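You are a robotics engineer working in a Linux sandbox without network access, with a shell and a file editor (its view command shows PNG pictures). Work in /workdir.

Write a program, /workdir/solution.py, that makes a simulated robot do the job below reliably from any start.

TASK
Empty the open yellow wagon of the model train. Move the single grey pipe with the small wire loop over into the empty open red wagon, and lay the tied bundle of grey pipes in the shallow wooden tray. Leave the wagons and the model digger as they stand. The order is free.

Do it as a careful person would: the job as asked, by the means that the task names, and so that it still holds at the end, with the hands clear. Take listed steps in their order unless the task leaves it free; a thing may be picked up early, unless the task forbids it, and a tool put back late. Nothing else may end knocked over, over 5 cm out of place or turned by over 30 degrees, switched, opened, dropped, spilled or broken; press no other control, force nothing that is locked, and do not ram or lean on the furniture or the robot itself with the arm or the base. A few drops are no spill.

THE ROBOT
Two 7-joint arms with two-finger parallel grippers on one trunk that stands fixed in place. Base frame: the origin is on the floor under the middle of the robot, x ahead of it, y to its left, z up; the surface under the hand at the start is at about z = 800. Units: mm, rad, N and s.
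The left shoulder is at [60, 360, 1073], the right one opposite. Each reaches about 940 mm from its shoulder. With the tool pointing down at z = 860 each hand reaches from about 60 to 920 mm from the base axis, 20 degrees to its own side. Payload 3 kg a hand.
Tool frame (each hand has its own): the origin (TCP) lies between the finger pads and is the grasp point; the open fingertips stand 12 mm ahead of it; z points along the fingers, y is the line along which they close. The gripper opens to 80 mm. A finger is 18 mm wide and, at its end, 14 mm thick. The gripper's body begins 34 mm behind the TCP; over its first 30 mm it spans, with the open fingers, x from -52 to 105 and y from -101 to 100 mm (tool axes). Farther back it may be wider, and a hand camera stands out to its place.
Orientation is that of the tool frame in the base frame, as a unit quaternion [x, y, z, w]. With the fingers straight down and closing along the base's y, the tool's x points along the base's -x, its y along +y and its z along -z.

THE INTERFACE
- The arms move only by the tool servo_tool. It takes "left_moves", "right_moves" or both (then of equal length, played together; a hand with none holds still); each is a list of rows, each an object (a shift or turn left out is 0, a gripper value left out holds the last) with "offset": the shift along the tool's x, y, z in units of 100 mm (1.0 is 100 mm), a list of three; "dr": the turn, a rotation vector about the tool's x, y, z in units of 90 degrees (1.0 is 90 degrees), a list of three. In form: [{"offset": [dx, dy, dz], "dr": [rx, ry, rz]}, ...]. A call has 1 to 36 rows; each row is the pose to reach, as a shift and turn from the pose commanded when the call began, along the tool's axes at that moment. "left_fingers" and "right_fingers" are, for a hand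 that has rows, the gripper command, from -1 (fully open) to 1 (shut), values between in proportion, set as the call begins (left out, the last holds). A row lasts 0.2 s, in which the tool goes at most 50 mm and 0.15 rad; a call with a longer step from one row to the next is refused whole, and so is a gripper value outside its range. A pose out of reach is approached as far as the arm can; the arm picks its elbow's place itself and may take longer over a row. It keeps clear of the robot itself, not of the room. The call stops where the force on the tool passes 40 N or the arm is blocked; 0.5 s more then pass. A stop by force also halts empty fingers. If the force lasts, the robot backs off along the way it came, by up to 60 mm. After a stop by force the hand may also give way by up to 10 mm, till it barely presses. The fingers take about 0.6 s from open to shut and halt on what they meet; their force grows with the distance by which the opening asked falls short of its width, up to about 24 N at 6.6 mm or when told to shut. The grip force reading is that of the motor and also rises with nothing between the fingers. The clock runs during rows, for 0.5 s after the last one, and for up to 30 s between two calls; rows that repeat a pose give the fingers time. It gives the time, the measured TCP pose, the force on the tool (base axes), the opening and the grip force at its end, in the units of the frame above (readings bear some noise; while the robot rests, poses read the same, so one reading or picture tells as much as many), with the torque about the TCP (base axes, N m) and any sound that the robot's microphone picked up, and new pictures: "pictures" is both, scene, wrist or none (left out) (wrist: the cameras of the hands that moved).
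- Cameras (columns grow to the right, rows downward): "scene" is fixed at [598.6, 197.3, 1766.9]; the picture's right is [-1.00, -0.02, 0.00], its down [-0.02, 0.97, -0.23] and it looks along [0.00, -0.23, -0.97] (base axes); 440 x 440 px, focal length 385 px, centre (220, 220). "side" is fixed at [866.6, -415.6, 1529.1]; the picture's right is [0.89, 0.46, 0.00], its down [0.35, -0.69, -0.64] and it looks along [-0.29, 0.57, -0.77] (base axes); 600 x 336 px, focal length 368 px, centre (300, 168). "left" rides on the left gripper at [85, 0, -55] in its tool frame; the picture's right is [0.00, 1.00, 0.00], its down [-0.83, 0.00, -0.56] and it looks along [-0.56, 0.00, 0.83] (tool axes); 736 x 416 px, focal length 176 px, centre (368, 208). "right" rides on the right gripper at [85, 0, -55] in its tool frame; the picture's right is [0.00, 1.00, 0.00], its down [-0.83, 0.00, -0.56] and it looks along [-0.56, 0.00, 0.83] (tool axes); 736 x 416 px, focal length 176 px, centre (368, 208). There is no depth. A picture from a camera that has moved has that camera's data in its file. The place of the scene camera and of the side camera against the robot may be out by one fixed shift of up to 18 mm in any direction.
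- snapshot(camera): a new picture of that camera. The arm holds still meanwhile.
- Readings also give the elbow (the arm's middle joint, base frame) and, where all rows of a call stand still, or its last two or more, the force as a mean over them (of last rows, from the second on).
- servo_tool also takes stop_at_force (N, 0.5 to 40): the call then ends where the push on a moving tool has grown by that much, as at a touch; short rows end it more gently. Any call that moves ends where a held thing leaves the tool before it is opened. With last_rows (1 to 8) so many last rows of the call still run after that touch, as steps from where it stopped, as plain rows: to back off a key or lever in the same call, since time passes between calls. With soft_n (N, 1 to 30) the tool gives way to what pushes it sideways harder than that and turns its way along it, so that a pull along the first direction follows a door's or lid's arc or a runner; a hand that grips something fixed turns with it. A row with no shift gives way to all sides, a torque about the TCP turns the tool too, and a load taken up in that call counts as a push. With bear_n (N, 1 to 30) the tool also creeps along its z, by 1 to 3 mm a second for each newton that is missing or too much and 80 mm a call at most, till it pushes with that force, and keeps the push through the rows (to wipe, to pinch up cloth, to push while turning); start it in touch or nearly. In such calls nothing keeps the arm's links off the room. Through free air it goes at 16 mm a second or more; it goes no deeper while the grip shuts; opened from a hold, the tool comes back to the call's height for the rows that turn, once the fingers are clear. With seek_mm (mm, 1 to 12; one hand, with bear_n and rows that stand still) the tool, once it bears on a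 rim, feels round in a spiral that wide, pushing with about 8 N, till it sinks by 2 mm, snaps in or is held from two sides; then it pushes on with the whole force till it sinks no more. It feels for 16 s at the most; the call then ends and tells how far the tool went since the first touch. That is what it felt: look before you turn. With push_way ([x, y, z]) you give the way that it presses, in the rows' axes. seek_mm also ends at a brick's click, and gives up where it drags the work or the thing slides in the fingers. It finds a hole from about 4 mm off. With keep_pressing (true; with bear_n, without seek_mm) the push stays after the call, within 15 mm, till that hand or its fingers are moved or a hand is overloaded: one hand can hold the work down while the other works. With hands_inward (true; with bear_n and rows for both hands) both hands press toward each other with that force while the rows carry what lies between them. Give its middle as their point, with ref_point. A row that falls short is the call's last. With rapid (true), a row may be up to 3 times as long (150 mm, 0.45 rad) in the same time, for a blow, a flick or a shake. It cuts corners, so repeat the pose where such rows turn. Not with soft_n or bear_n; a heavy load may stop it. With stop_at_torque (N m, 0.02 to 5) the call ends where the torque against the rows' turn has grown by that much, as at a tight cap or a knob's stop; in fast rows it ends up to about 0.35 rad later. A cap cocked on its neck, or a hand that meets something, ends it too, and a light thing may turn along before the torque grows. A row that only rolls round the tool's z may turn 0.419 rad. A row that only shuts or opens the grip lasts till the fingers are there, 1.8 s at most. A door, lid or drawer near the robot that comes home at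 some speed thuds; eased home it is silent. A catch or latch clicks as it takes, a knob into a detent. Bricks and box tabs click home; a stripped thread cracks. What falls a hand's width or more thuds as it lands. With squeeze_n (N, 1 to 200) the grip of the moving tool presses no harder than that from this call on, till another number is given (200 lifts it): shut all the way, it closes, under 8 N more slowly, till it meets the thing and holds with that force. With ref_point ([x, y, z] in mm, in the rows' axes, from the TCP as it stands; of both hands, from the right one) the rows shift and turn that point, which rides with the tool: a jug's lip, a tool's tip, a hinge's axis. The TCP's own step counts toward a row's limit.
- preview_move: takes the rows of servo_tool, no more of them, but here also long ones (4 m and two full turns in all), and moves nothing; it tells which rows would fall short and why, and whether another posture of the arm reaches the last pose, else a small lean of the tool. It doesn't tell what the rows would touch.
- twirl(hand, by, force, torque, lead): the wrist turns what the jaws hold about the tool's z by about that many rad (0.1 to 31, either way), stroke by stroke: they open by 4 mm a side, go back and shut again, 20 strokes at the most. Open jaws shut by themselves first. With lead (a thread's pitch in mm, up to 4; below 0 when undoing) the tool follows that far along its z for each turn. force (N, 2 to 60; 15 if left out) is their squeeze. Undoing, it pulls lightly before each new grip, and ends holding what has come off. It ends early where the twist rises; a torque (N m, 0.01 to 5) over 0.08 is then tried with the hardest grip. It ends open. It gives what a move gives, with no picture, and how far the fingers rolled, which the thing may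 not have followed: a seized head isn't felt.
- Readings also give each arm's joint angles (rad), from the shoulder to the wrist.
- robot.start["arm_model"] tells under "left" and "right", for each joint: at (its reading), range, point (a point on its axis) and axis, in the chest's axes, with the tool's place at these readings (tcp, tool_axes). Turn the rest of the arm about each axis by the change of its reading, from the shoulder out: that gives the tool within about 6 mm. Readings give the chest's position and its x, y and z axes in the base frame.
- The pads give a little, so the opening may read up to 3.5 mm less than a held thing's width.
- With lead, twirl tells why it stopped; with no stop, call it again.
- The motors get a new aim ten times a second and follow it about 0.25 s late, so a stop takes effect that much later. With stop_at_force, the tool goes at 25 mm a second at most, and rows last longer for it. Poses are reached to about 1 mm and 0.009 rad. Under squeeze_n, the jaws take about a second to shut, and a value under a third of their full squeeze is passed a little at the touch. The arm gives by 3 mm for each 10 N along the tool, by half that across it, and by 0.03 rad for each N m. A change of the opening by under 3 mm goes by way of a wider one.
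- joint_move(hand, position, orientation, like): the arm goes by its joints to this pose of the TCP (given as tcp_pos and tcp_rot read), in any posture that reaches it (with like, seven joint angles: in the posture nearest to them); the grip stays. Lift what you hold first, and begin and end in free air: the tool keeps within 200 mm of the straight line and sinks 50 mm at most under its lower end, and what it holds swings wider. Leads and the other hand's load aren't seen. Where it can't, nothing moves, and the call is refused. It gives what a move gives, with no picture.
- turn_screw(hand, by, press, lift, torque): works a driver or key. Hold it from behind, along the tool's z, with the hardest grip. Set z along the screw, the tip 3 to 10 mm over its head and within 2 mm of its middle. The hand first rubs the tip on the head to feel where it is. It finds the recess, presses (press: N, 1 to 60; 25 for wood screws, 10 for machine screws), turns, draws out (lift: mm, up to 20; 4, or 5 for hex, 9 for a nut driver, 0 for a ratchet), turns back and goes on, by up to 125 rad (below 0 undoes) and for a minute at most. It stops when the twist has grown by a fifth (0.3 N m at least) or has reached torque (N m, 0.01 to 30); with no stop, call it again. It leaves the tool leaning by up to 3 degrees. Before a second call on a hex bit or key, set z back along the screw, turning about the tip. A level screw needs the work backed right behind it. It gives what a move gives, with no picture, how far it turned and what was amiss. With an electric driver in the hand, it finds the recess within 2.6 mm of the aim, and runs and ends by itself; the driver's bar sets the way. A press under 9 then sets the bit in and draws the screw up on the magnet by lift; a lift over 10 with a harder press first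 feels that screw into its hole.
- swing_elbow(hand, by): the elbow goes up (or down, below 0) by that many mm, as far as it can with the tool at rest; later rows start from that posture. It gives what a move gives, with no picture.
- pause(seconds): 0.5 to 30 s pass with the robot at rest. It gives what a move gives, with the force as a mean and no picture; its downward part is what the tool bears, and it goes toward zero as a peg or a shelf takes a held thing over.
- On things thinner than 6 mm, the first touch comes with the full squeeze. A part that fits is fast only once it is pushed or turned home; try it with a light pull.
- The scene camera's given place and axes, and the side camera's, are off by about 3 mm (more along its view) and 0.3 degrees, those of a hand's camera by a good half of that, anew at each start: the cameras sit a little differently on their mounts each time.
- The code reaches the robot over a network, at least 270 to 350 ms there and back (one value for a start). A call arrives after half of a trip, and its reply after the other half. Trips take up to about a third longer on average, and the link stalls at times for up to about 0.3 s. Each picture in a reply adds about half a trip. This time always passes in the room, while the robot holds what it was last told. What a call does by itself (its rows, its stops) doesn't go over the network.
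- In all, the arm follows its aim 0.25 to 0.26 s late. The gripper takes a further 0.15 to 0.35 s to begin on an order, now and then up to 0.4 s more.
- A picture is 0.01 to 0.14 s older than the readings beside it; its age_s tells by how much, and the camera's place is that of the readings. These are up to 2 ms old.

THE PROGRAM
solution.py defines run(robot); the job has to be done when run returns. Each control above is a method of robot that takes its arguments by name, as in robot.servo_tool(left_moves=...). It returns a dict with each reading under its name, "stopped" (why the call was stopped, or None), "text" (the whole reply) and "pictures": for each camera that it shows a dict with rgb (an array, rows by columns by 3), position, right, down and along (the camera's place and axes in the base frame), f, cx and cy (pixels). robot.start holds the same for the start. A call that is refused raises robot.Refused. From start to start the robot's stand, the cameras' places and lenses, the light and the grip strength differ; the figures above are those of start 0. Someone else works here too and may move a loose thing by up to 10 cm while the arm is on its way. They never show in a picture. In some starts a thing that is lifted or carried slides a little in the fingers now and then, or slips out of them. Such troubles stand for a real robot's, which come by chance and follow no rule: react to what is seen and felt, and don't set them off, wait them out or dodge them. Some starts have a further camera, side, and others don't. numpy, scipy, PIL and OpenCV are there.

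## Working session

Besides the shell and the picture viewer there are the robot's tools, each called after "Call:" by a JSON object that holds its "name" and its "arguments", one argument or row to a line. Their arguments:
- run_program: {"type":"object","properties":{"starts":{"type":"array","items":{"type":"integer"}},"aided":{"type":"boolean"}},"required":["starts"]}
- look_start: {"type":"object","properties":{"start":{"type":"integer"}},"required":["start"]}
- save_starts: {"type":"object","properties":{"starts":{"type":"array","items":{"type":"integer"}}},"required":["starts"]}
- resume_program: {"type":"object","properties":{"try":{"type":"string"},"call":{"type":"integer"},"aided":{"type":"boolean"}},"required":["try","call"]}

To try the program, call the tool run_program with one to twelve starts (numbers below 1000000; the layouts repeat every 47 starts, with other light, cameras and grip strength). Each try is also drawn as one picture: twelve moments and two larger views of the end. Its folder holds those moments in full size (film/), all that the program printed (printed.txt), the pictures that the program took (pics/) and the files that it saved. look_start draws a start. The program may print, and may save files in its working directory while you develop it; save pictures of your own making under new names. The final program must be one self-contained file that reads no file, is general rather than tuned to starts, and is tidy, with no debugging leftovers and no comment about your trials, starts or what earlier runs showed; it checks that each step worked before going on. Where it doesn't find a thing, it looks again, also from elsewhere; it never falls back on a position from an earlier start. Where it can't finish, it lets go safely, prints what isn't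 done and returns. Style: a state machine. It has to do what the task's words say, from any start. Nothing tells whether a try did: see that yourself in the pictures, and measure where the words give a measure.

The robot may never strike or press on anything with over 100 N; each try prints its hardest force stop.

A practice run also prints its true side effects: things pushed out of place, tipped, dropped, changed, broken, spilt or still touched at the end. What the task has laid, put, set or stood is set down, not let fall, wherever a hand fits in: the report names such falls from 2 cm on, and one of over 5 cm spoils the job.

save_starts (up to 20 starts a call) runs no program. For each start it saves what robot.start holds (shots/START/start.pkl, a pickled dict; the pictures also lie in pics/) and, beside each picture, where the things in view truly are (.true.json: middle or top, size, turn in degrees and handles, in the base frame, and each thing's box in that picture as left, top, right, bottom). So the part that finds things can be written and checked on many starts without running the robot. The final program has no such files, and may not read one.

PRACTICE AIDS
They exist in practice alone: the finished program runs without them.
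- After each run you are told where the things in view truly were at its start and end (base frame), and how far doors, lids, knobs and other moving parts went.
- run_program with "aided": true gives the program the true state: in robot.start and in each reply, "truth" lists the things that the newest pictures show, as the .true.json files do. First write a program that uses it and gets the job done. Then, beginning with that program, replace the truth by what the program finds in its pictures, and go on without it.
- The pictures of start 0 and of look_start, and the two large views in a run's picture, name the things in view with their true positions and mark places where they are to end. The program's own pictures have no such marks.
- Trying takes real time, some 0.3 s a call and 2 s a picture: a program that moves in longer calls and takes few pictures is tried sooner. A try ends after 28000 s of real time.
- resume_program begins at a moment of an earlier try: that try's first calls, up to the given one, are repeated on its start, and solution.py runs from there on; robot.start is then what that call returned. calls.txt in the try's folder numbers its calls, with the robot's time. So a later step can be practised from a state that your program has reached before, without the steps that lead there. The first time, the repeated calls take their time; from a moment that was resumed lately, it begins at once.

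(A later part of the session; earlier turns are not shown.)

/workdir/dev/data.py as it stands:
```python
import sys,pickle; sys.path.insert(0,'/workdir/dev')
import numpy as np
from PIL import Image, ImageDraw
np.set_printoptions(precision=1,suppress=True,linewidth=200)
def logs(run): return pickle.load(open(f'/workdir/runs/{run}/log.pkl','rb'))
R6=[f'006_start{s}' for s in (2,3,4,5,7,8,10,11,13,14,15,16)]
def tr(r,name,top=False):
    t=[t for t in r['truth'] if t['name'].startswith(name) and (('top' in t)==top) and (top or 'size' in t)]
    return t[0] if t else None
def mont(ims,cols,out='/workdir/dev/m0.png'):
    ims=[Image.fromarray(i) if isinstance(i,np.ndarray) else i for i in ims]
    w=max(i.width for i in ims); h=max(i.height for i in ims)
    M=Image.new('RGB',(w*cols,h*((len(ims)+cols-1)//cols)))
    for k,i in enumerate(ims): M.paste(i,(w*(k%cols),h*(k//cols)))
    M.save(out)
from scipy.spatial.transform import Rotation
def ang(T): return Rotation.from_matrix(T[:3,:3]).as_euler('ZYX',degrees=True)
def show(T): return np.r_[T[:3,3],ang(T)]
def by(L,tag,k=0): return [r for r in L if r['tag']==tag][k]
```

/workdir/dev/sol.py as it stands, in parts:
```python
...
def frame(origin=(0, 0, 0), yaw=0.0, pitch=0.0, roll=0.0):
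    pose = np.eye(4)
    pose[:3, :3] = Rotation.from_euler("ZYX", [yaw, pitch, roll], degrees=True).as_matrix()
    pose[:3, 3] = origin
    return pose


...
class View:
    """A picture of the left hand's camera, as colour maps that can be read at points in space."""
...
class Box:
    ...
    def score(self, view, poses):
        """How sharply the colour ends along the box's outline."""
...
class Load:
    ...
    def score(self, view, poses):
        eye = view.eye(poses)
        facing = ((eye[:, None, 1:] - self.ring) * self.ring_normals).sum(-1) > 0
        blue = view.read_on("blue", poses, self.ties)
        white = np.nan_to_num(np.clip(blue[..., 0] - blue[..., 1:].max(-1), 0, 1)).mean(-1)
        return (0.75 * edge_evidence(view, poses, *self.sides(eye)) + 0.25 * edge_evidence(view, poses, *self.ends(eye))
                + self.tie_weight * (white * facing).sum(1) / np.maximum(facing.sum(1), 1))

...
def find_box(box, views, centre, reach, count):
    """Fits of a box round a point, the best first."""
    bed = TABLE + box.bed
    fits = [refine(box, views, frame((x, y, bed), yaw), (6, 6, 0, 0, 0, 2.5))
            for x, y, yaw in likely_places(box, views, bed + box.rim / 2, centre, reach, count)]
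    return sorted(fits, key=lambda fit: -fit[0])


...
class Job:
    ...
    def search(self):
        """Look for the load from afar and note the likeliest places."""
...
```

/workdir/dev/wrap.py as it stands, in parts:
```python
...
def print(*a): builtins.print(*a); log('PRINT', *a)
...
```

Call:
{"name": "run_program", "arguments": {
  "starts": [36,37,38,39],
  "aided": true
}}

```text
start 36: the program ran to its end; ended at 236 s after 113 calls; force stops 0; side effects: none; picture: runs/020_start36/film.png
truly, at the start (base frame, mm): pipe with the small wire loop middle [663.0, 195.0, 871.0], turned -90.0 degrees; red wagon bed top [644.0, -126.0, 852.0], turned -90.0 degrees; tied bundle of pipes middle [627.0, 183.0, 872.0], turned -90.0 degrees; pipe tray top [400.0, -150.0, 803.0], turned -90.0 degrees; lifting hook middle [658.0, -107.0, 983.0], turned to -0.0 degrees (shut 0.0, open 70.0); bucket link middle [670.0, -110.0, 1012.0], turned to 0.0 degrees (shut 0.0, open 80.0); bucket rocker middle [682.0, -113.0, 1019.0], turned to -0.0 degrees (shut 0.0, open 80.0); digger coupler middle [677.0, -111.0, 996.0], turned to -0.0 degrees (shut 0.0, open 22.0); brown digger bucket middle [681.0, -113.0, 969.0], turned -117.0 degrees; servo push rod middle [700.0, -132.0, 1043.0], turned to 0.0 degrees (shut 0.0, open 80.0); digger stick middle [721.0, -123.0, 1053.0], turned to -0.0 degrees (shut 0.0, open 28.0); red wagon middle [644.0, -125.0, 840.0], turned -90.0 degrees; yellow wagon middle [644.0, 178.0, 840.0], turned -90.0 degrees; pipe tray middle [400.0, -150.0, 810.0], turned -90.0 degrees; digger boom middle [767.0, -134.0, 991.0], turned to 20.0 degrees (shut 0.0, open 24.0); red wagon first wheelset middle [644.0, -241.0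, 823.0], turned to 0.0 degrees (shut 0.0, open 360.0)
truly, at the end (base frame, mm): pipe with the small wire loop middle [642.0, -116.0, 871.0], turned -90.0 degrees; red wagon bed top [644.0, -126.0, 852.0], turned -90.0 degrees; tied bundle of pipes middle [401.0, -149.0, 824.0], turned -90.0 degrees; pipe tray top [400.0, -150.0, 803.0], turned -90.0 degrees; yellow wagon middle [644.0, 178.0, 840.0], turned -90.0 degrees; yellow wagon first wheelset middle [644.0, 62.0, 823.0], turned to -0.2 degrees (shut 0.0, open 360.0); bucket link middle [670.0, -110.0, 1012.0], turned to 0.0 degrees (shut 0.0, open 80.0); bucket rocker middle [682.0, -113.0, 1019.0], turned to -0.0 degrees (shut 0.0, open 80.0); digger coupler middle [677.0, -111.0, 996.0], turned to -0.0 degrees (shut 0.0, open 22.0); brown digger bucket middle [681.0, -113.0, 969.0], turned -117.0 degrees; red wagon fourth wheelset middle [644.0, -12.0, 823.0], turned to -0.5 degrees (shut 0.0, open 360.0); model yard hut middle [741.0, 214.0, 875.0], turned -90.0 degrees; servo push rod middle [700.0, -132.0, 1043.0], turned to 0.0 degrees (shut 0.0, open 80.0); digger stick middle [721.0, -123.0, 1053.0], turned to -0.0 degrees (shut 0.0, open 28.0); green locomotive middle [644.0, -669.0, 871.0], turned -90.0 degrees; red wagon third wheelset middle [644.0, -64.0, 823.0], turned to -0.5 degrees (shut 0.0, open 360.0)
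truly, parts that move: lifting hook turns from 0 (shut) to 70 (open) degrees: -0 at the start, -0 to -0 on the way, -0 at the end; bucket link turns from 0 (shut) to 80 (open) degrees: 0 at the start, 0 to 0 on the way, 0 at the end; bucket rocker turns from 0 (shut) to 80 (open) degrees: -0 at the start, -0 to -0 on the way, -0 at the end; digger coupler turns from 0 (shut) to 22 (open) degrees: -0 at the start, -0 to -0 on the way, -0 at the end; servo push rod turns from 0 (shut) to 80 (open) degrees: 0 at the start, 0 to 0 on the way, 0 at the end; digger stick turns from 0 (shut) to 28 (open) degrees: -0 at the start, -0 to -0 on the way, -0 at the end; digger boom turns from 0 (shut) to 24 (open) degrees: 20 at the start, 20 to 20 on the way, 20 at the end; red wagon first wheelset turns from 0 (shut) to 360 (open) degrees: 0 at the start, -0.5 to 0 on the way, -0.5 at the end

start 37: the program ran to its end; ended at 302 s after 141 calls; force stops 0; side effects: none; picture: runs/020_start37/film.png
truly, at the start (base frame, mm): pipe with the small wire loop middle [713.0, 195.0, 871.0], turned -90.0 degrees; red wagon bed top [694.0, -126.0, 852.0], turned -90.0 degrees; tied bundle of pipes middle [677.0, 184.0, 872.0], turned -90.0 degrees; pipe tray top [450.0, -150.0, 803.0], turned -90.0 degrees; servo push rod middle [750.0, -132.0, 1043.0], turned to 0.0 degrees (shut 0.0, open 80.0); servo horn middle [771.0, -136.0, 1061.0], turned to -0.0 degrees (shut 0.0, open 80.0); bucket rocker middle [732.0, -112.0, 1019.0], turned to -0.0 degrees (shut 0.0, open 80.0); bucket link middle [720.0, -109.0, 1012.0], turned to 0.0 degrees (shut 0.0, open 80.0); digger stick middle [771.0, -123.0, 1053.0], turned to -0.0 degrees (shut 0.0, open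 28.0); digger coupler middle [727.0, -111.0, 996.0], turned to -0.0 degrees (shut 0.0, open 22.0); lifting hook middle [708.0, -107.0, 983.0], turned to -0.0 degrees (shut 0.0, open 70.0); stick push rod middle [806.0, -129.0, 1073.0], turned to 0.0 degrees (shut 0.0, open 80.0); brown digger bucket middle [731.0, -112.0, 969.0], turned -117.0 degrees; digger boom middle [817.0, -133.0, 991.0], turned to 20.0 degrees (shut 0.0, open 24.0); red wagon coupling loop middle [694.0, -271.0, 833.0], turned to -0.0 degrees (shut 0.0, open 50.0); red wagon first wheelset middle [694.0, -241.0, 823.0], turned to 0.0 degrees (shut 0.0, open 360.0)
truly, at the end (base frame, mm): pipe with the small wire loop middle [686.0, -115.0, 871.0], turned -90.0 degrees; red wagon bed top [694.0, -126.0, 852.0], turned -90.0 degrees; tied bundle of pipes middle [449.0, -147.0, 824.0], turned -91.0 degrees; pipe tray top [450.0, -150.0, 803.0], turned -90.0 degrees; yellow wagon middle [694.0, 178.0, 840.0], turned -90.0 degrees; yellow wagon first wheelset middle [694.0, 62.0, 823.0], turned to 1.2 degrees (shut 0.0, open 360.0); bucket link middle [720.0, -109.0, 1012.0], turned to 0.0 degrees (shut 0.0, open 80.0); bucket rocker middle [732.0, -112.0, 1019.0], turned to -0.0 degrees (shut 0.0, open 80.0); digger coupler middle [727.0, -111.0, 996.0], turned to -0.0 degrees (shut 0.0, open 22.0); brown digger bucket middle [731.0, -112.0, 969.0], turned -117.0 degrees; red wagon fourth wheelset middle [694.0, -11.0, 823.0], turned to -2.3 degrees (shut 0.0, open 360.0); servo push rod middle [750.0, -132.0, 1043.0], turned to 0.0 degrees (shut 0.0, open 80.0); model yard hut middle [791.0, 214.0, 875.0], turned -90.0 degrees; pipe tray middle [450.0, -150.0, 810.0], turned -90.0 degrees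; green locomotive middle [694.0, -669.0, 871.0], turned -90.0 degrees; digger stick middle [771.0, -123.0, 1053.0], turned to -0.0 degrees (shut 0.0, open 28.0)
truly, parts that move: servo push rod turns from 0 (shut) to 80 (open) degrees: 0 at the start, 0 to 0 on the way, 0 at the end; servo horn turns from 0 (shut) to 80 (open) degrees: -0 at the start, -0 to -0 on the way, -0 at the end; bucket rocker turns from 0 (shut) to 80 (open) degrees: -0 at the start, -0 to -0 on the way, -0 at the end; bucket link turns from 0 (shut) to 80 (open) degrees: 0 at the start, 0 to 0 on the way, 0 at the end; digger stick turns from 0 (shut) to 28 (open) degrees: -0 at the start, -0 to -0 on the way, -0 at the end; digger coupler turns from 0 (shut) to 22 (open) degrees: -0 at the start, -0 to -0 on the way, -0 at the end; lifting hook turns from 0 (shut) to 70 (open) degrees: -0 at the start, -0 to -0 on the way, -0 at the end; stick push rod turns from 0 (shut) to 80 (open) degrees: 0 at the start, 0 to 0 on the way, 0 at the end
Trouble: the tied bundle slipped out of the fingers.
Trouble: the tied bundle slipped out of the fingers.

start 38: the program ran to its end; ended at 255 s after 115 calls; force stops 0; side effects: none; picture: runs/020_start38/film.png
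truly, at the start (base frame, mm): pipe with the small wire loop middle [663.0, 195.0, 871.0], turned -90.0 degrees; red wagon bed top [644.0, -126.0, 852.0], turned -90.0 degrees; tied bundle of pipes middle [627.0, 184.0, 872.0], turned -90.0 degrees; pipe tray top [400.0, -150.0, 803.0], turned -90.0 degrees; servo push rod middle [700.0, -132.0, 1043.0], turned to 0.0 degrees (shut 0.0, open 80.0); bucket link middle [670.0, -109.0, 1012.0], turned to 0.0 degrees (shut 0.0, open 80.0); bucket rocker middle [682.0, -112.0, 1019.0], turned to -0.0 degrees (shut 0.0, open 80.0); lifting hook middle [658.0, -107.0, 983.0], turned to -0.0 degrees (shut 0.0, open 70.0); digger coupler middle [677.0, -111.0, 996.0], turned to -0.0 degrees (shut 0.0, open 22.0); brown digger bucket middle [681.0, -112.0, 969.0], turned -117.0 degrees; digger stick middle [721.0, -123.0, 1053.0], turned to -0.0 degrees (shut 0.0, open 28.0); red wagon coupling loop middle [644.0, -271.0, 833.0], turned to -0.0 degrees (shut 0.0, open 50.0); red wagon first wheelset middle [644.0, -241.0, 823.0], turned to 0.0 degrees (shut 0.0, open 360.0); digger boom middle [767.0, -133.0, 991.0], turned to 20.0 degrees (shut 0.0, open 24.0); red wagon second wheelset middle [644.0, -188.0, 823.0], turned to 0.0 degrees (shut 0.0, open 360.0); red wagon middle [644.0, -125.0, 840.0], turned -90.0 degrees
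truly, at the end (base frame, mm): pipe with the small wire loop middle [636.0, -116.0, 871.0], turned -90.0 degrees; red wagon bed top [644.0, -126.0, 852.0], turned -90.0 degrees; tied bundle of pipes middle [396.0, -155.0, 824.0], turned -90.0 degrees; pipe tray top [400.0, -150.0, 803.0], turned -90.0 degrees; yellow wagon middle [644.0, 178.0, 840.0], turned -90.0 degrees; yellow wagon second wheelset middle [644.0, 115.0, 823.0], turned to 0.2 degrees (shut 0.0, open 360.0); yellow wagon first wheelset middle [644.0, 62.0, 823.0], turned to 0.2 degrees (shut 0.0, open 360.0); yellow wagon third wheelset middle [644.0, 239.0, 823.0], turned to 0.1 degrees (shut 0.0, open 360.0); lifting hook middle [658.0, -107.0, 983.0], turned to -0.0 degrees (shut 0.0, open 70.0); bucket link middle [670.0, -109.0, 1012.0], turned to 0.0 degrees (shut 0.0, open 80.0); bucket rocker middle [682.0, -112.0, 1019.0], turned to -0.0 degrees (shut 0.0, open 80.0); digger coupler middle [677.0, -111.0, 996.0], turned to -0.0 degrees (shut 0.0, open 22.0); brown digger bucket middle [681.0, -112.0, 969.0], turned -117.0 degrees; red wagon fourth wheelset middle [644.0, -12.0, 823.0], turned to 1.2 degrees (shut 0.0, open 360.0); model yard hut middle [741.0, 214.0, 875.0], turned -90.0 degrees; servo push rod middle [700.0, -132.0, 1043.0], turned to 0.0 degrees (shut 0.0, open 80.0)
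truly, parts that move: servo push rod turns from 0 (shut) to 80 (open) degrees: 0 at the start, 0 to 0 on the way, 0 at the end; bucket link turns from 0 (shut) to 80 (open) degrees: 0 at the start, 0 to 0 on the way, 0 at the end; bucket rocker turns from 0 (shut) to 80 (open) degrees: -0 at the start, -0 to -0 on the way, -0 at the end; lifting hook turns from 0 (shut) to 70 (open) degrees: -0 at the start, -0 to -0 on the way, -0 at the end; digger coupler turns from 0 (shut) to 22 (open) degrees: -0 at the start, -0 to -0 on the way, -0 at the end; digger stick turns from 0 (shut) to 28 (open) degrees: -0 at the start, -0 to -0 on the way, -0 at the end; red wagon coupling loop turns from 0 (shut) to 50 (open) degrees: -0 at the start, -0 to -0 on the way, -0 at the end; red wagon first wheelset turns from 0 (shut) to 360 (open) degrees: 0 at the start, 0 to 1.2 on the way, 1.2 at the end

start 39: the program ran to its end; ended at 405 s after 189 calls; force stops 0; side effects: none; picture: runs/020_start39/film.png
truly, at the start (base frame, mm): pipe with the small wire loop middle [713.0, 195.0, 871.0], turned -90.0 degrees; red wagon bed top [694.0, -126.0, 852.0], turned -90.0 degrees; tied bundle of pipes middle [677.0, 183.0, 872.0], turned -90.0 degrees; pipe tray top [450.0, -150.0, 803.0], turned -90.0 degrees; servo push rod middle [750.0, -132.0, 1043.0], turned to 0.0 degrees (shut 0.0, open 80.0); bucket link middle [720.0, -110.0, 1012.0], turned to 0.0 degrees (shut 0.0, open 80.0); bucket rocker middle [732.0, -113.0, 1019.0], turned to -0.0 degrees (shut 0.0, open 80.0); lifting hook middle [708.0, -107.0, 983.0], turned to -0.0 degrees (shut 0.0, open 70.0); digger coupler middle [727.0, -111.0, 996.0], turned to -0.0 degrees (shut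 0.0, open 22.0); digger stick middle [771.0, -123.0, 1053.0], turned to -0.0 degrees (shut 0.0, open 28.0); brown digger bucket middle [731.0, -113.0, 969.0], turned -117.0 degrees; stick push rod middle [806.0, -130.0, 1073.0], turned to 0.0 degrees (shut 0.0, open 80.0); yellow wagon middle [694.0, 178.0, 840.0], turned -90.0 degrees; red wagon coupling loop middle [694.0, -272.0, 833.0], turned to -0.0 degrees (shut 0.0, open 50.0); digger boom middle [817.0, -134.0, 991.0], turned to 20.0 degrees (shut 0.0, open 24.0); red wagon first wheelset middle [694.0, -241.0, 823.0], turned to 0.0 degrees (shut 0.0, open 360.0)
truly, at the end (base frame, mm): pipe with the small wire loop middle [686.0, -117.0, 871.0], turned -90.0 degrees; red wagon bed top [694.0, -129.0, 852.0], turned -90.0 degrees; tied bundle of pipes middle [450.0, -150.0, 824.0], turned -90.0 degrees; pipe tray top [450.0, -150.0, 803.0], turned -90.0 degrees; yellow wagon middle [695.0, 180.0, 840.0], turned -90.0 degrees; yellow wagon first wheelset middle [695.0, 64.0, 823.0], turned to 7.2 degrees (shut 0.0, open 360.0); yellow wagon coupling loop middle [695.0, 33.0, 833.0], turned to -0.0 degrees (shut 0.0, open 50.0); bucket link middle [720.0, -110.0, 1012.0], turned to 0.0 degrees (shut 0.0, open 80.0); bucket rocker middle [732.0, -113.0, 1019.0], turned to -0.0 degrees (shut 0.0, open 80.0); digger coupler middle [727.0, -111.0, 996.0], turned to -0.0 degrees (shut 0.0, open 22.0); brown digger bucket middle [731.0, -113.0, 969.0], turned -117.0 degrees; red wagon fourth wheelset middle [694.0, -15.0, 823.0], turned to 10.2 degrees (shut 0.0, open 360.0); servo push rod middle [750.0, -132.0, 1043.0], turned to 0.0 degrees (shut 0.0, open 80.0); model yard hut middle [791.0, 214.0, 875.0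], turned -90.0 degrees; pipe tray middle [450.0, -150.0, 810.0], turned -90.0 degrees; digger stick middle [771.0, -123.0, 1053.0], turned to -0.0 degrees (shut 0.0, open 28.0)
truly, parts that move: servo push rod turns from 0 (shut) to 80 (open) degrees: 0 at the start, 0 to 0 on the way, 0 at the end; bucket link turns from 0 (shut) to 80 (open) degrees: 0 at the start, 0 to 0 on the way, 0 at the end; bucket rocker turns from 0 (shut) to 80 (open) degrees: -0 at the start, -0 to -0 on the way, -0 at the end; lifting hook turns from 0 (shut) to 70 (open) degrees: -0 at the start, -0 to -0 on the way, -0 at the end; digger coupler turns from 0 (shut) to 22 (open) degrees: -0 at the start, -0 to -0 on the way, -0 at the end; digger stick turns from 0 (shut) to 28 (open) degrees: -0 at the start, -0 to -0 on the way, -0 at the end; stick push rod turns from 0 (shut) to 80 (open) degrees: 0 at the start, 0 to 0 on the way, 0 at the end; red wagon coupling loop turns from 0 (shut) to 50 (open) degrees: -0 at the start, -0 to -0 on the way, -0 at the end
Trouble: the tied bundle slipped out of the fingers.
Trouble: the tied bundle slipped out of the fingers.
```

```bash
cd /workdir/dev && python3 summ.py 020; for s in 36 37 38 39; do echo == $s; grep -n "SPOILED\|find_box wood\|Trouble\|SEARCH" ../runs/020_start$s/out.txt | cut -c1-150; done
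```

```text
020_start36 Su Sc |b: L SEARCH L A G c12 D L |p: L A G c7 D L |b: L W 
    load 0.95 1.21 1.09 1.07 0.90 1.11 | roll 0 | sag 0.75 | cloud 2566 | [84 0 6 0 14 180] spot [11 0] 
020_start37 Su Sc |b: L A G c REC L A G c REC L A G c12 D L |p: L SEARCH L SEARCH L A G c7 D L |b: L W 
    load 1.25 1.23 1.26 1.11 0.94 0.85 1.18 1.02 1.08 | roll 0 | sag 0.75 | cloud 1673 | [84 0 6 0 14 180] spot [11 8] 
020_start38 Su Sc |b: L A G c12 D L SEARCH L |p: L A G c7 D L |b: L W 
    load 1.26 1.01 1.13 1.14 0.87 1.12 | roll 0 | sag 1.5 | cloud 2253 |
020_start39 Su Sc |b: L A G c3 REC L A Sc L A G c9 D L2 A G c REC L A G c4 D L |p: L A G c7 D L SEARCH L |b: L W 
    load 1.31 0.95 1.01 1.17 1.07 1.09 1.23 1.20 0.87 1.00 1.24 | roll 0 | sag 3.5 | cloud 3048 2950 | [0 -0.6 6 0 0 -174 ] spot [0 0] 
== 36
11:    find_box wood [ 401.6 -149.7  -89.9] 0.79 0.79 0.79 0.79
36:    find_box wood [ 401.2 -150.1  -89.9] 0.83 0.82
38:   SPOILED GUESS
41:SEARCH tied bundle
59:   SPOILED TRAY [ 369.7 -101.3  803.   -74.1    0.     0. ]
101:    find_box wood [ 399.7 -150.   -90.2] 0.34 0.29
114:    find_box wood [ 400.1 -112.   -90. ] 0.40 0.40
131:    find_box wood [ 401.4 -148.3  -89.7] 0.73 0.35
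228:    find_box wood [ 401.2 -149.3  -90. ] 0.73 0.35
== 37
12:    find_box wood [ 449.3 -147.8  -90.8] 0.78 0.78 0.77 0.36
36:    find_box wood [ 450.6 -149.4  -90. ] 0.79 0.79
50:   SPOILED TRAY [ 389.4 -195.1  803.  -107.2    0.     0. ]
58:PRINT Trouble: the tied bundle slipped out of the fingers.
82:PRINT Trouble: the tied bundle slipped out of the fingers.
142:    find_box wood [ 447.8 -146.1  -90.3] 0.33 0.24
154:    find_box wood [ 450.  -108.7  -89.9] 0.37 0.37
170:    find_box wood [ 450.9 -149.2  -89.8] 0.74 0.35
180:   SPOILED GUESS
183:SEARCH looped pipe
191:SEARCH looped pipe
281:    find_box wood [ 450.9 -149.2  -90. ] 0.73 0.34
== 38
11:    find_box wood [ 399.1 -147.1  -90.2] 0.73 0.73 0.73 0.73
36:    find_box wood [ 400.  -149.6  -89.7] 0.69 0.69
50:   SPOILED TRAY [ 352.6 -147.5  803.   -80.9    0.     0. ]
99:    find_box wood [ 395.8 -155.2  -90.3] 0.32 0.27
108:    find_box wood [ 399.4 -120.8  -90. ] 0.31 0.31
119:   SPOILED GUESS
122:SEARCH tied bundle
133:    find_box wood [ 399.6 -149.7  -89.6] 0.64 0.32
228:    find_box wood [ 400.  -149.6  -89.5] 0.66 0.36
== 39
12:    find_box wood [ 445.4 -151.2  -89.9] 0.79 0.79 0.79 0.79
36:    find_box wood [ 450.8 -147.1  -89.6] 0.66 0.65
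50:   SPOILED TRAY [ 383.  -147.4  803.  -104.2    0.     0. ]
72:PRINT Trouble: the tied bundle slipped out of the fingers.
159:    find_box wood [ 451.6 -147.9  -90. ] 0.34 0.21
175:    find_box wood [ 451.1 -146.8  -89.9] 0.66 0.66
183:    find_box wood [ 451.  -146.9  -89.7] 0.65 0.65
203:PRINT Trouble: the tied bundle slipped out of the fingers.
213:    find_box wood [ 449.5 -146.7  -90. ] 0.75 0.74
241:    find_box wood [ 450.1 -144.2  -89.7] 0.36 0.36
258:    find_box wood [ 452.  -146.8  -90.1] 0.72 0.32
342:   SPOILED GUESS
345:SEARCH looped pipe
367:    find_box wood [ 451.8 -147.   -90.2] 0.71 0.32
```

```bash
cd /workdir && sed -n 35,260p runs/020_start39/out.txt | grep -v "KNOWN\| look " | cut -c1-170
```

```text
    find_box wood [ 450.8 -147.1  -89.6] 0.66 0.65
LOCATE tied bundle
  22 move t47.3 [ 652.   181.5  988.8   90.1    0.1 -179.9] o79.9 g0.0 F[-0.2, -0.4, -0.1] 
  24 move t49.9 [ 728.1  178.6  985.1   90.    -0.3 -179.7] o79.9 g0.0 F[0.2, 0.2, -0.3] 
    find_box yellow [694.6 179.5 -89.5] 0.43 0.21
    find_load [676.9 187.  884.7 -90.   -1.4  -0.8] 1.31 1.31 1.31 0.80 0.80 0.74
APPROACH tied bundle
  26 move t60.6 [ 676.1  187.4  932.9   90.     0.9 -179.9] o35.5 g0.1 F[0.2, 0.2, -0.7] 
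   GRASP [  0.   0.   6.   0.   0. 180.] spot [0. 0.] way [676.9 188.1 933. ] [676.9 187.5 904.6] [676.9 187.2 888. ]
   SPOILED TRAY [ 383.  -147.4  803.  -104.2    0.     0. ]
GRIP tied bundle
  28 moveG t64.1 [677.5 187.  905.7  90.    1.2 179.8] o35.5 g0.1 F[0.3, -0.9, 0.4] 
  29 moveG t65.2 [ 677.5  188.   904.4   90.     1.6 -179.8] o35.5 g0.0 F[-0.8, 1.0, 0.3] 
  30 moveG t66.4 [ 677.1  187.2  904.4   90.     0.9 -179.9] o35.5 g0.2 F[-0.8, 0.3, 0.8] 
  31 moveG t68.0 [674.8 188.1 887.4  90.    1.2 179.8] o35.5 g0.0 F[-0.1, 0.5, -1.5] 
  32 moveG t69.2 [676.2 187.3 887.4  90.    1.2 179.8] o35.5 g0.1 F[0.2, -0.5, 0.1] 
  33 moveG t70.4 [ 677.5  186.2  888.    89.5    1.3 -179.5] o35.5 g0.1 F[-0.2, -0.4, 0.2] 
  34 move t72.6 [ 677.5  186.3  888.    89.5    1.2 -179.4] o19.8 g32.6 F[0.3, -0.4, -0.5] 
CARRY tied bundle
  35 move t74.6 [ 677.7  187.3  923.9   89.5    1.2 -179.4] o19.8 g33.0 F[0.0, -0.3, -0.2] 
      TRUTH pipe with the small wire loop [711.0, 195.0, 871.0] -90.0 0
      TRUTH tied bundle of pipes [678.0, 184.0, 908.0] -90.0 0
CARRY tied bundle
  37 move t77.3 [643.5 160.2 918.4  87.7  -0.1 179.8] o19.8 g33.0 F[0.1, 0.0, -0.9] 
      TRUTH tied bundle of pipes [644.0, 158.0, 902.0] -92.0 2
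CARRY tied bundle
  39 move t80.0 [591.3 122.8 921.3  85.1  -0.  179.8] o0.1 g25.6 F[-0.1, -0.2, -0.3] 
      TRUTH tied bundle of pipes [631.0, 131.0, 826.0] -91.0 74
PRINT Trouble: the tied bundle slipped out of the fingers.
RECOVER tied bundle
CHOOSE tied bundle
LOCATE tied bundle
  41 move t83.0 [ 551.8  127.  1049.7   85.1   -0.1  179.9] o79.4 g0.1 F[-0.9, -0.3, 0.1] 
  43 move t85.6 [ 631.1  118.6 1048.9   84.9    0.3 -179.8] o79.4 g0.0 F[0.5, 0.2, 0.0] 
    find_box yellow [694.6 176.  -89.9] 0.58 0.39
    find_load [630.6 134.8 842.8 -91.3  -5.7 -13.3] 0.95 0.94 0.94 0.62 0.62 0.61
APPROACH tied bundle
SCAN tied bundle
  45 move t115.7 [ 483.8 -124.2 1061.7  178.8   25.1  179.7] o79.4 g0.1 F[-0.5, -0.6, -0.2] 
  47 move t118.2 [ 484.   -75.5 1060.4  179.    25.  -179.6] o79.4 g0.1 F[0.2, -0.6, 0.3] 
  49 move t120.8 [ 484.9  -21.6 1058.5  178.9   25.  -179.8] o79.4 g0.1 F[-0.7, -0.2, 0.2] 
  51 move t123.3 [ 484.2   29.6 1062.3  178.9   25.  -179.8] o79.4 g0.2 F[0.1, 0.4, -1.1] 
  53 move t125.8 [ 489.4   79.8 1058.1  178.9   25.  -179.8] o79.4 g0.0 F[0.3, 0.9, 0.5] 
  55 move t128.4 [ 489.3  128.9 1060.   178.9   25.  -179.8] o79.4 g0.1 F[0.2, -0.6, -0.8] 
  57 move t130.9 [ 488.4  179.7 1060.4  178.9   25.  -179.8] o79.4 g0.1 F[0.0, 0.4, -1.0] 
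   CLOUD 2950
CHOOSE tied bundle
LOCATE tied bundle
  59 move t145.8 [593.2 136.1 974.   88.7  -0.1 179.9] o79.4 g0.1 F[-0.3, -0.1, -0.5] 
  61 move t148.3 [ 667.7  137.   976.2   88.7   -0.4 -179.8] o79.4 g0.1 F[-0.4, 0.5, -0.7] 
    find_box yellow [694.7 175.1 -89.9] 0.51 0.35
    find_load [618.2 134.5 837.8 -90.3  -1.4  39.3] 1.01 1.01 0.93 0.62 0.57 0.56
APPROACH tied bundle
  63 move t163.1 [589.5 132.7 873.7  89.7   1.8 146.8] o36.2 g0.1 F[-1.3, 0.4, -0.8] 
   GRASP [   0.    -0.6    6.     0.     0.  -174. ] spot [0. 0.] way [586.4 135.6 874.9] [604.4 135.  853. ] [614.9 134.6 840.1]
GRIP tied bundle
  65 moveG t166.4 [601.9 133.4 853.8  89.6   1.2 146.5] o36.2 g0.0 F[0.5, -0.1, -0.3] 
  66 moveG t167.6 [603.8 134.8 853.6  89.6   1.2 146.5] o36.2 g0.0 F[0.3, 1.0, 1.1] 
  67 moveG t168.8 [603.8 134.5 852.8  89.7   1.5 146.9] o36.2 g0.0 F[-0.6, -0.7, -0.1] 
  68 moveG t170.5 [614.9 134.3 840.3  89.7   1.6 146.8] o36.2 g0.0 F[0.1, -0.4, 0.3] 
  69 move t172.6 [615.  134.6 840.6  89.7   1.3 146.3] o19.7 g32.4 F[0.3, -0.9, 1.6] 
CARRY tied bundle
  70 move t175.9 [615.9 136.1 922.6  89.7   1.6 146.5] o20.0 g33.1 F[0.1, -0.4, -1.6] 
      TRUTH pipe with the small wire loop [710.0, 198.0, 871.0] -90.0 0
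      TRUTH tied bundle of pipes [632.0, 133.0, 908.0] -91.0 74
      TRUTH yellow wagon [695.0, 180.0, 840.0] -90.0 0
CARRY tied bundle
  72 move t178.6 [616.2 134.9 924.2  89.6   0.4 166.4] o20.0 g33.3 F[-0.3, 0.4, -1.1] 
      TRUTH tied bundle of pipes [626.0, 132.0, 905.0] -91.0 94
CARRY tied bundle
  74 move t181.3 [ 619.6  134.   918.8   89.7    0.3 -173.9] o20.0 g32.9 F[0.3, 0.6, -1.1] 
      TRUTH tied bundle of pipes [623.0, 131.0, 897.0] -91.0 114
CARRY tied bundle
  76 move t184.2 [ 565.4   95.7  877.9   85.9    0.1 -174. ] o20.0 g33.0 F[-0.1, -1.3, -0.7] 
      TRUTH tied bundle of pipes [568.0, 93.0, 856.0] -94.0 114
CARRY tied bundle
  78 move t186.9 [ 511.1   60.7  874.6   82.1   -0.1 -173.9] o19.6 g32.8 F[-0.6, -0.9, -0.9] 
      TRUTH tied bundle of pipes [514.0, 58.0, 853.0] -98.0 114
CARRY tied bundle
  80 move t189.6 [ 456.3   24.   877.9   78.1    0.  -174.4] o19.9 g32.5 F[-1.0, -0.5, -1.1] 
      TRUTH tied bundle of pipes [459.0, 21.0, 856.0] -102.0 114
CARRY tied bundle
  82 move t192.3 [ 413.6  -24.4  875.1   76.1    0.2 -173.7] o19.9 g33.0 F[0.2, -0.3, -0.1] 
      TRUTH tied bundle of pipes [416.0, -28.0, 853.0] -104.0 114
CARRY tied bundle
  84 move t195.0 [ 399.5  -83.2  876.2   75.6   -0.2 -174.3] o19.9 g33.2 F[0.5, 0.4, -0.8] 
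      TRUTH tied bundle of pipes [402.0, -87.0, 854.0] -105.0 114
CARRY tied bundle
  86 move t197.8 [ 382.6 -151.1  877.6   75.6    0.1 -174. ] o19.9 g33.2 F[0.1, 0.0, -0.4] 
      TRUTH tied bundle of pipes [385.0, -154.0, 856.0] -105.0 114
    find_box wood [ 451.6 -147.9  -90. ] 0.34 0.21
LOWER tied bundle
  88 moveG t201.1 [ 383.7 -149.5  859.3   75.6    0.1 -174. ] o19.9 g33.3 F[0.5, -0.4, -0.7] stopped in row 3 (left hand): the force on the tool changed by as much as was
      TRUTH tied bundle of pipes [386.0, -153.0, 837.0] -105.0 114
  89 move t202.8 [ 383.5 -149.9  860.3   75.6    0.  -173.9] o29.6 g0.5 F[-0.5, 0.2, 0.0] 
      TRUTH tied bundle of pipes [383.0, -155.0, 834.0] -106.0 103
  90 move t204.8 [ 390.7 -150.5  916.4   75.6    0.1 -174. ] o29.6 g0.1 F[0.0, 0.7, 1.1] 
      TRUTH tied bundle of pipes [325.0, -144.0, 820.0] -101.0 0
CHOOSE tied bundle
LOCATE tied bundle
  91 move t206.7 [ 419.2 -155.2  986.9   75.6    0.1 -179.9] o79.9 g0.1 F[0.6, -0.1, 0.1] 
  93 move t209.3 [ 344.5 -142.6  987.5   75.8   -0.3  179.9] o79.9 g0.0 F[-0.4, 0.4, 0.1] 
    find_box wood [ 451.1 -146.8  -89.9] 0.66 0.66
    find_load [ 326.6 -140.1  833.4 -100.8   -0.1    2.8] 1.17 1.17 1.17 1.17 1.03 0.74
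LOCATE tied bundle
  95 move t216.1 [ 364.3 -146.6  967.9   79.3    0.   180. ] o79.9 g0.1 F[0.2, -0.2, -0.3] 
  97 move t218.6 [ 290.4 -135.8  967.1   79.3    0.   180. ] o79.9 g0.1 F[0.0, -0.1, -0.1] 
    find_box wood [ 451.  -146.9  -89.7] 0.65 0.65
    find_load [ 325.4 -139.7  834.1 -100.9   -1.1    1.8] 1.07 1.07 1.07 1.07 0.94 0.93
APPROACH tied bundle
  99 move t226.2 [ 322.1 -138.3  883.4   78.9    1.1  178.4] o36.5 g0.1 F[0.2, 0.3, 0.3] 
   GRASP [  0.   0.   6.   0.   0. 180.] spot [0. 0.] way [ 324.  -138.5  882.4] [ 324.8 -139.2  854. ] [ 325.2 -139.6  837.4]
GRIP tied bundle
  101 moveG t229.7 [ 325.5 -136.5  851.8   79.2    1.   178. ] o36.5 g0.1 F[0.4, 0.5, 0.3] 
  102 moveG t230.9 [ 325.  -139.5  853.    79.2    1.   178. ] o36.5 g0.1 F[-0.2, -0.3, -0.5] 
  103 moveG t232.1 [ 325.1 -139.2  854.4   79.2    1.   178. ] o36.5 g0.0 F[-0.1, -0.6, -0.2] 
  104 moveG t233.7 [ 323.7 -138.4  836.6   79.2    1.4  178.3] o36.5 g0.1 F[-0.3, -0.8, 1.0] 
  105 moveG t234.9 [ 325.6 -139.9  836.7   78.8    1.   178.4] o36.5 g0.1 F[-0.5, -0.4, -0.2] 
  106 moveG t236.1 [ 324.7 -139.1  836.4   79.2    1.1  178.1] o36.5 g0.1 F[1.1, -0.7, 0.2] 
  107 move t238.3 [ 324.7 -139.1  836.5   79.2    1.1  178.2] o19.7 g33.0 F[-0.4, 0.8, 0.1] 
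CARRY tied bundle
  108 move t240.5 [ 324.3 -139.6  880.7   79.2    1.1  178.1] o0.2 g23.4 F[1.1, -0.2, 0.3] 
      TRUTH tied bundle of pipes [315.0, -141.0, 821.0] -103.0 0
      TRUTH tied bundle of pipes [317.0, -141.0, 820.0] -103.0 0
PRINT Trouble: the tied bundle slipped out of the fingers.
RECOVER tied bundle
  110 move t243.4 [ 322.3 -139.9  914.9   79.2    1.1  178.2] o0.2 g23.2 F[-0.5, -0.7, 0.3] 
CHOOSE tied bundle
LOCATE tied bundle
  111 move t245.0 [ 287.8 -131.3 1011.7   79.3   -0.   179.7] o79.8 g0.1 F[-0.2, -0.5, 0.0] 
  113 move t247.5 [ 363.2 -147.3 1010.9   79.1    0.1 -179.6] o79.8 g0.1 F[-0.1, -0.1, -0.3] 
    find_box wood [ 449.5 -146.7  -90. ] 0.75 0.74
    find_load [ 318.3 -137.9  834.2 -103.    -0.6   -1. ] 1.09 1.09 1.09 1.02 0.96 0.65
APPROACH tied bundle
  115 move t257.0 [ 319.6 -134.7  879.1   77.3    0.8 -179.1] o36.1 g0.0 F[0.4, -0.2, -0.1] 
   GRASP [  0.   0.   6.   0.   0. 180.] spot [0. 0.] way [ 319.2 -137.5  882.5] [ 318.7 -137.7  854.1] [ 318.4 -137.8  837.5]
GRIP tied bundle
  117 moveG t260.4 [ 318.7 -139.5  853.7   76.7    0.7 -179. ] o36.1 g0.1 F[-0.5, 0.3, -0.1] 
  118 moveG t262.0 [ 318.1 -137.9  836.4   77.3    0.4 -179.2] o36.1 g0.1 F[-0.9, 0.4, 0.1] 
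  119 moveG t263.1 [ 318.4 -137.6  837.6   76.7    0.5 -179.2] o36.1 g0.1 F[0.4, -0.2, 0.0] 
  120 move t265.5 [ 318.4 -137.6  837.5   76.7    0.5 -179.2] o20.0 g33.4 F[0.6, 0.2, -0.4] 
CARRY tied bundle
  121 move t267.7 [ 316.5 -138.1  878.6   76.7    0.4 -179.2] o20.0 g33.2 F[0.3, -0.7, 0.0] 
      TRUTH tied bundle of pipes [316.0, -142.0, 862.0] -103.0 0
CARRY tied bundle
  123 move t270.4 [ 362.5 -138.6  876.6   81.2    0.  -179.7] o20.0 g32.8 F[0.3, 0.0, -0.8] 
      TRUTH tied bundle of pipes [362.0, -142.0, 859.0] -99.0 1
CARRY tied bundle
  125 move t273.2 [ 429.  -137.9  875.7   87.7    0.1 -179.9] o20.0 g32.7 F[0.6, -0.5, -0.8] 
      TRUTH tied bundle of pipes [429.0, -142.0, 858.0] -92.0 1
CARRY tied bundle
  127 move t275.7 [ 449.4 -146.2  876.    89.8    0.1 -179.9] o20.0 g32.4 F[0.0, -0.6, -0.5] 
      TRUTH tied bundle of pipes [450.0, -150.0, 859.0] -90.0 1
    find_box wood [ 450.1 -144.2  -89.7] 0.36 0.36
LOWER tied bundle
  129 moveG t279.0 [ 450.3 -146.9  853.9   90.3    0.1 -179.9] o20.0 g33.1 F[-0.1, 0.4, -1.3] 
      TRUTH tied bundle of pipes [451.0, -151.0, 837.0] -90.0 1
  130 moveG t281.3 [ 449.2 -146.8  842.    90.4    0.2 -179.9] o20.0 g32.9 F[-0.1, -0.4, -0.9] stopped in row 8 (left hand): the force on the tool changed by as much as w
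      TRUTH tied bundle of pipes [449.0, -151.0, 825.0] -90.0 1
  131 move t283.4 [ 449.7 -145.9  841.8   90.     0.   179.8] o29.7 g0.1 F[0.5, -0.4, 0.5] 
      TRUTH tied bundle of pipes [450.0, -150.0, 824.0] -90.0 0
  132 move t285.4 [ 450.3 -146.2  897.3   90.     0.   179.8] o29.7 g0.1 F[0.2, -0.7, -0.1] 
CHOOSE tied bundle
LOCATE tied bundle
  133 move t287.0 [ 487.3 -146.8  972.7   90.5    0.   179.8] o79.9 g0.1 F[-0.3, 0.3, -0.4] 
  135 move t289.6 [ 410.2 -150.9  973.    90.6   -0.2 -179.8] o79.9 g0.1 F[-1.2, -0.5, 1.1] 
    find_box wood [ 452.  -146.8  -90.1] 0.72 0.32
    find_load [ 450.3 -146.6  836.5  -90.2   -1.6   -0.1] 1.23 1.23 1.23 1.16 1.04 0.74
```

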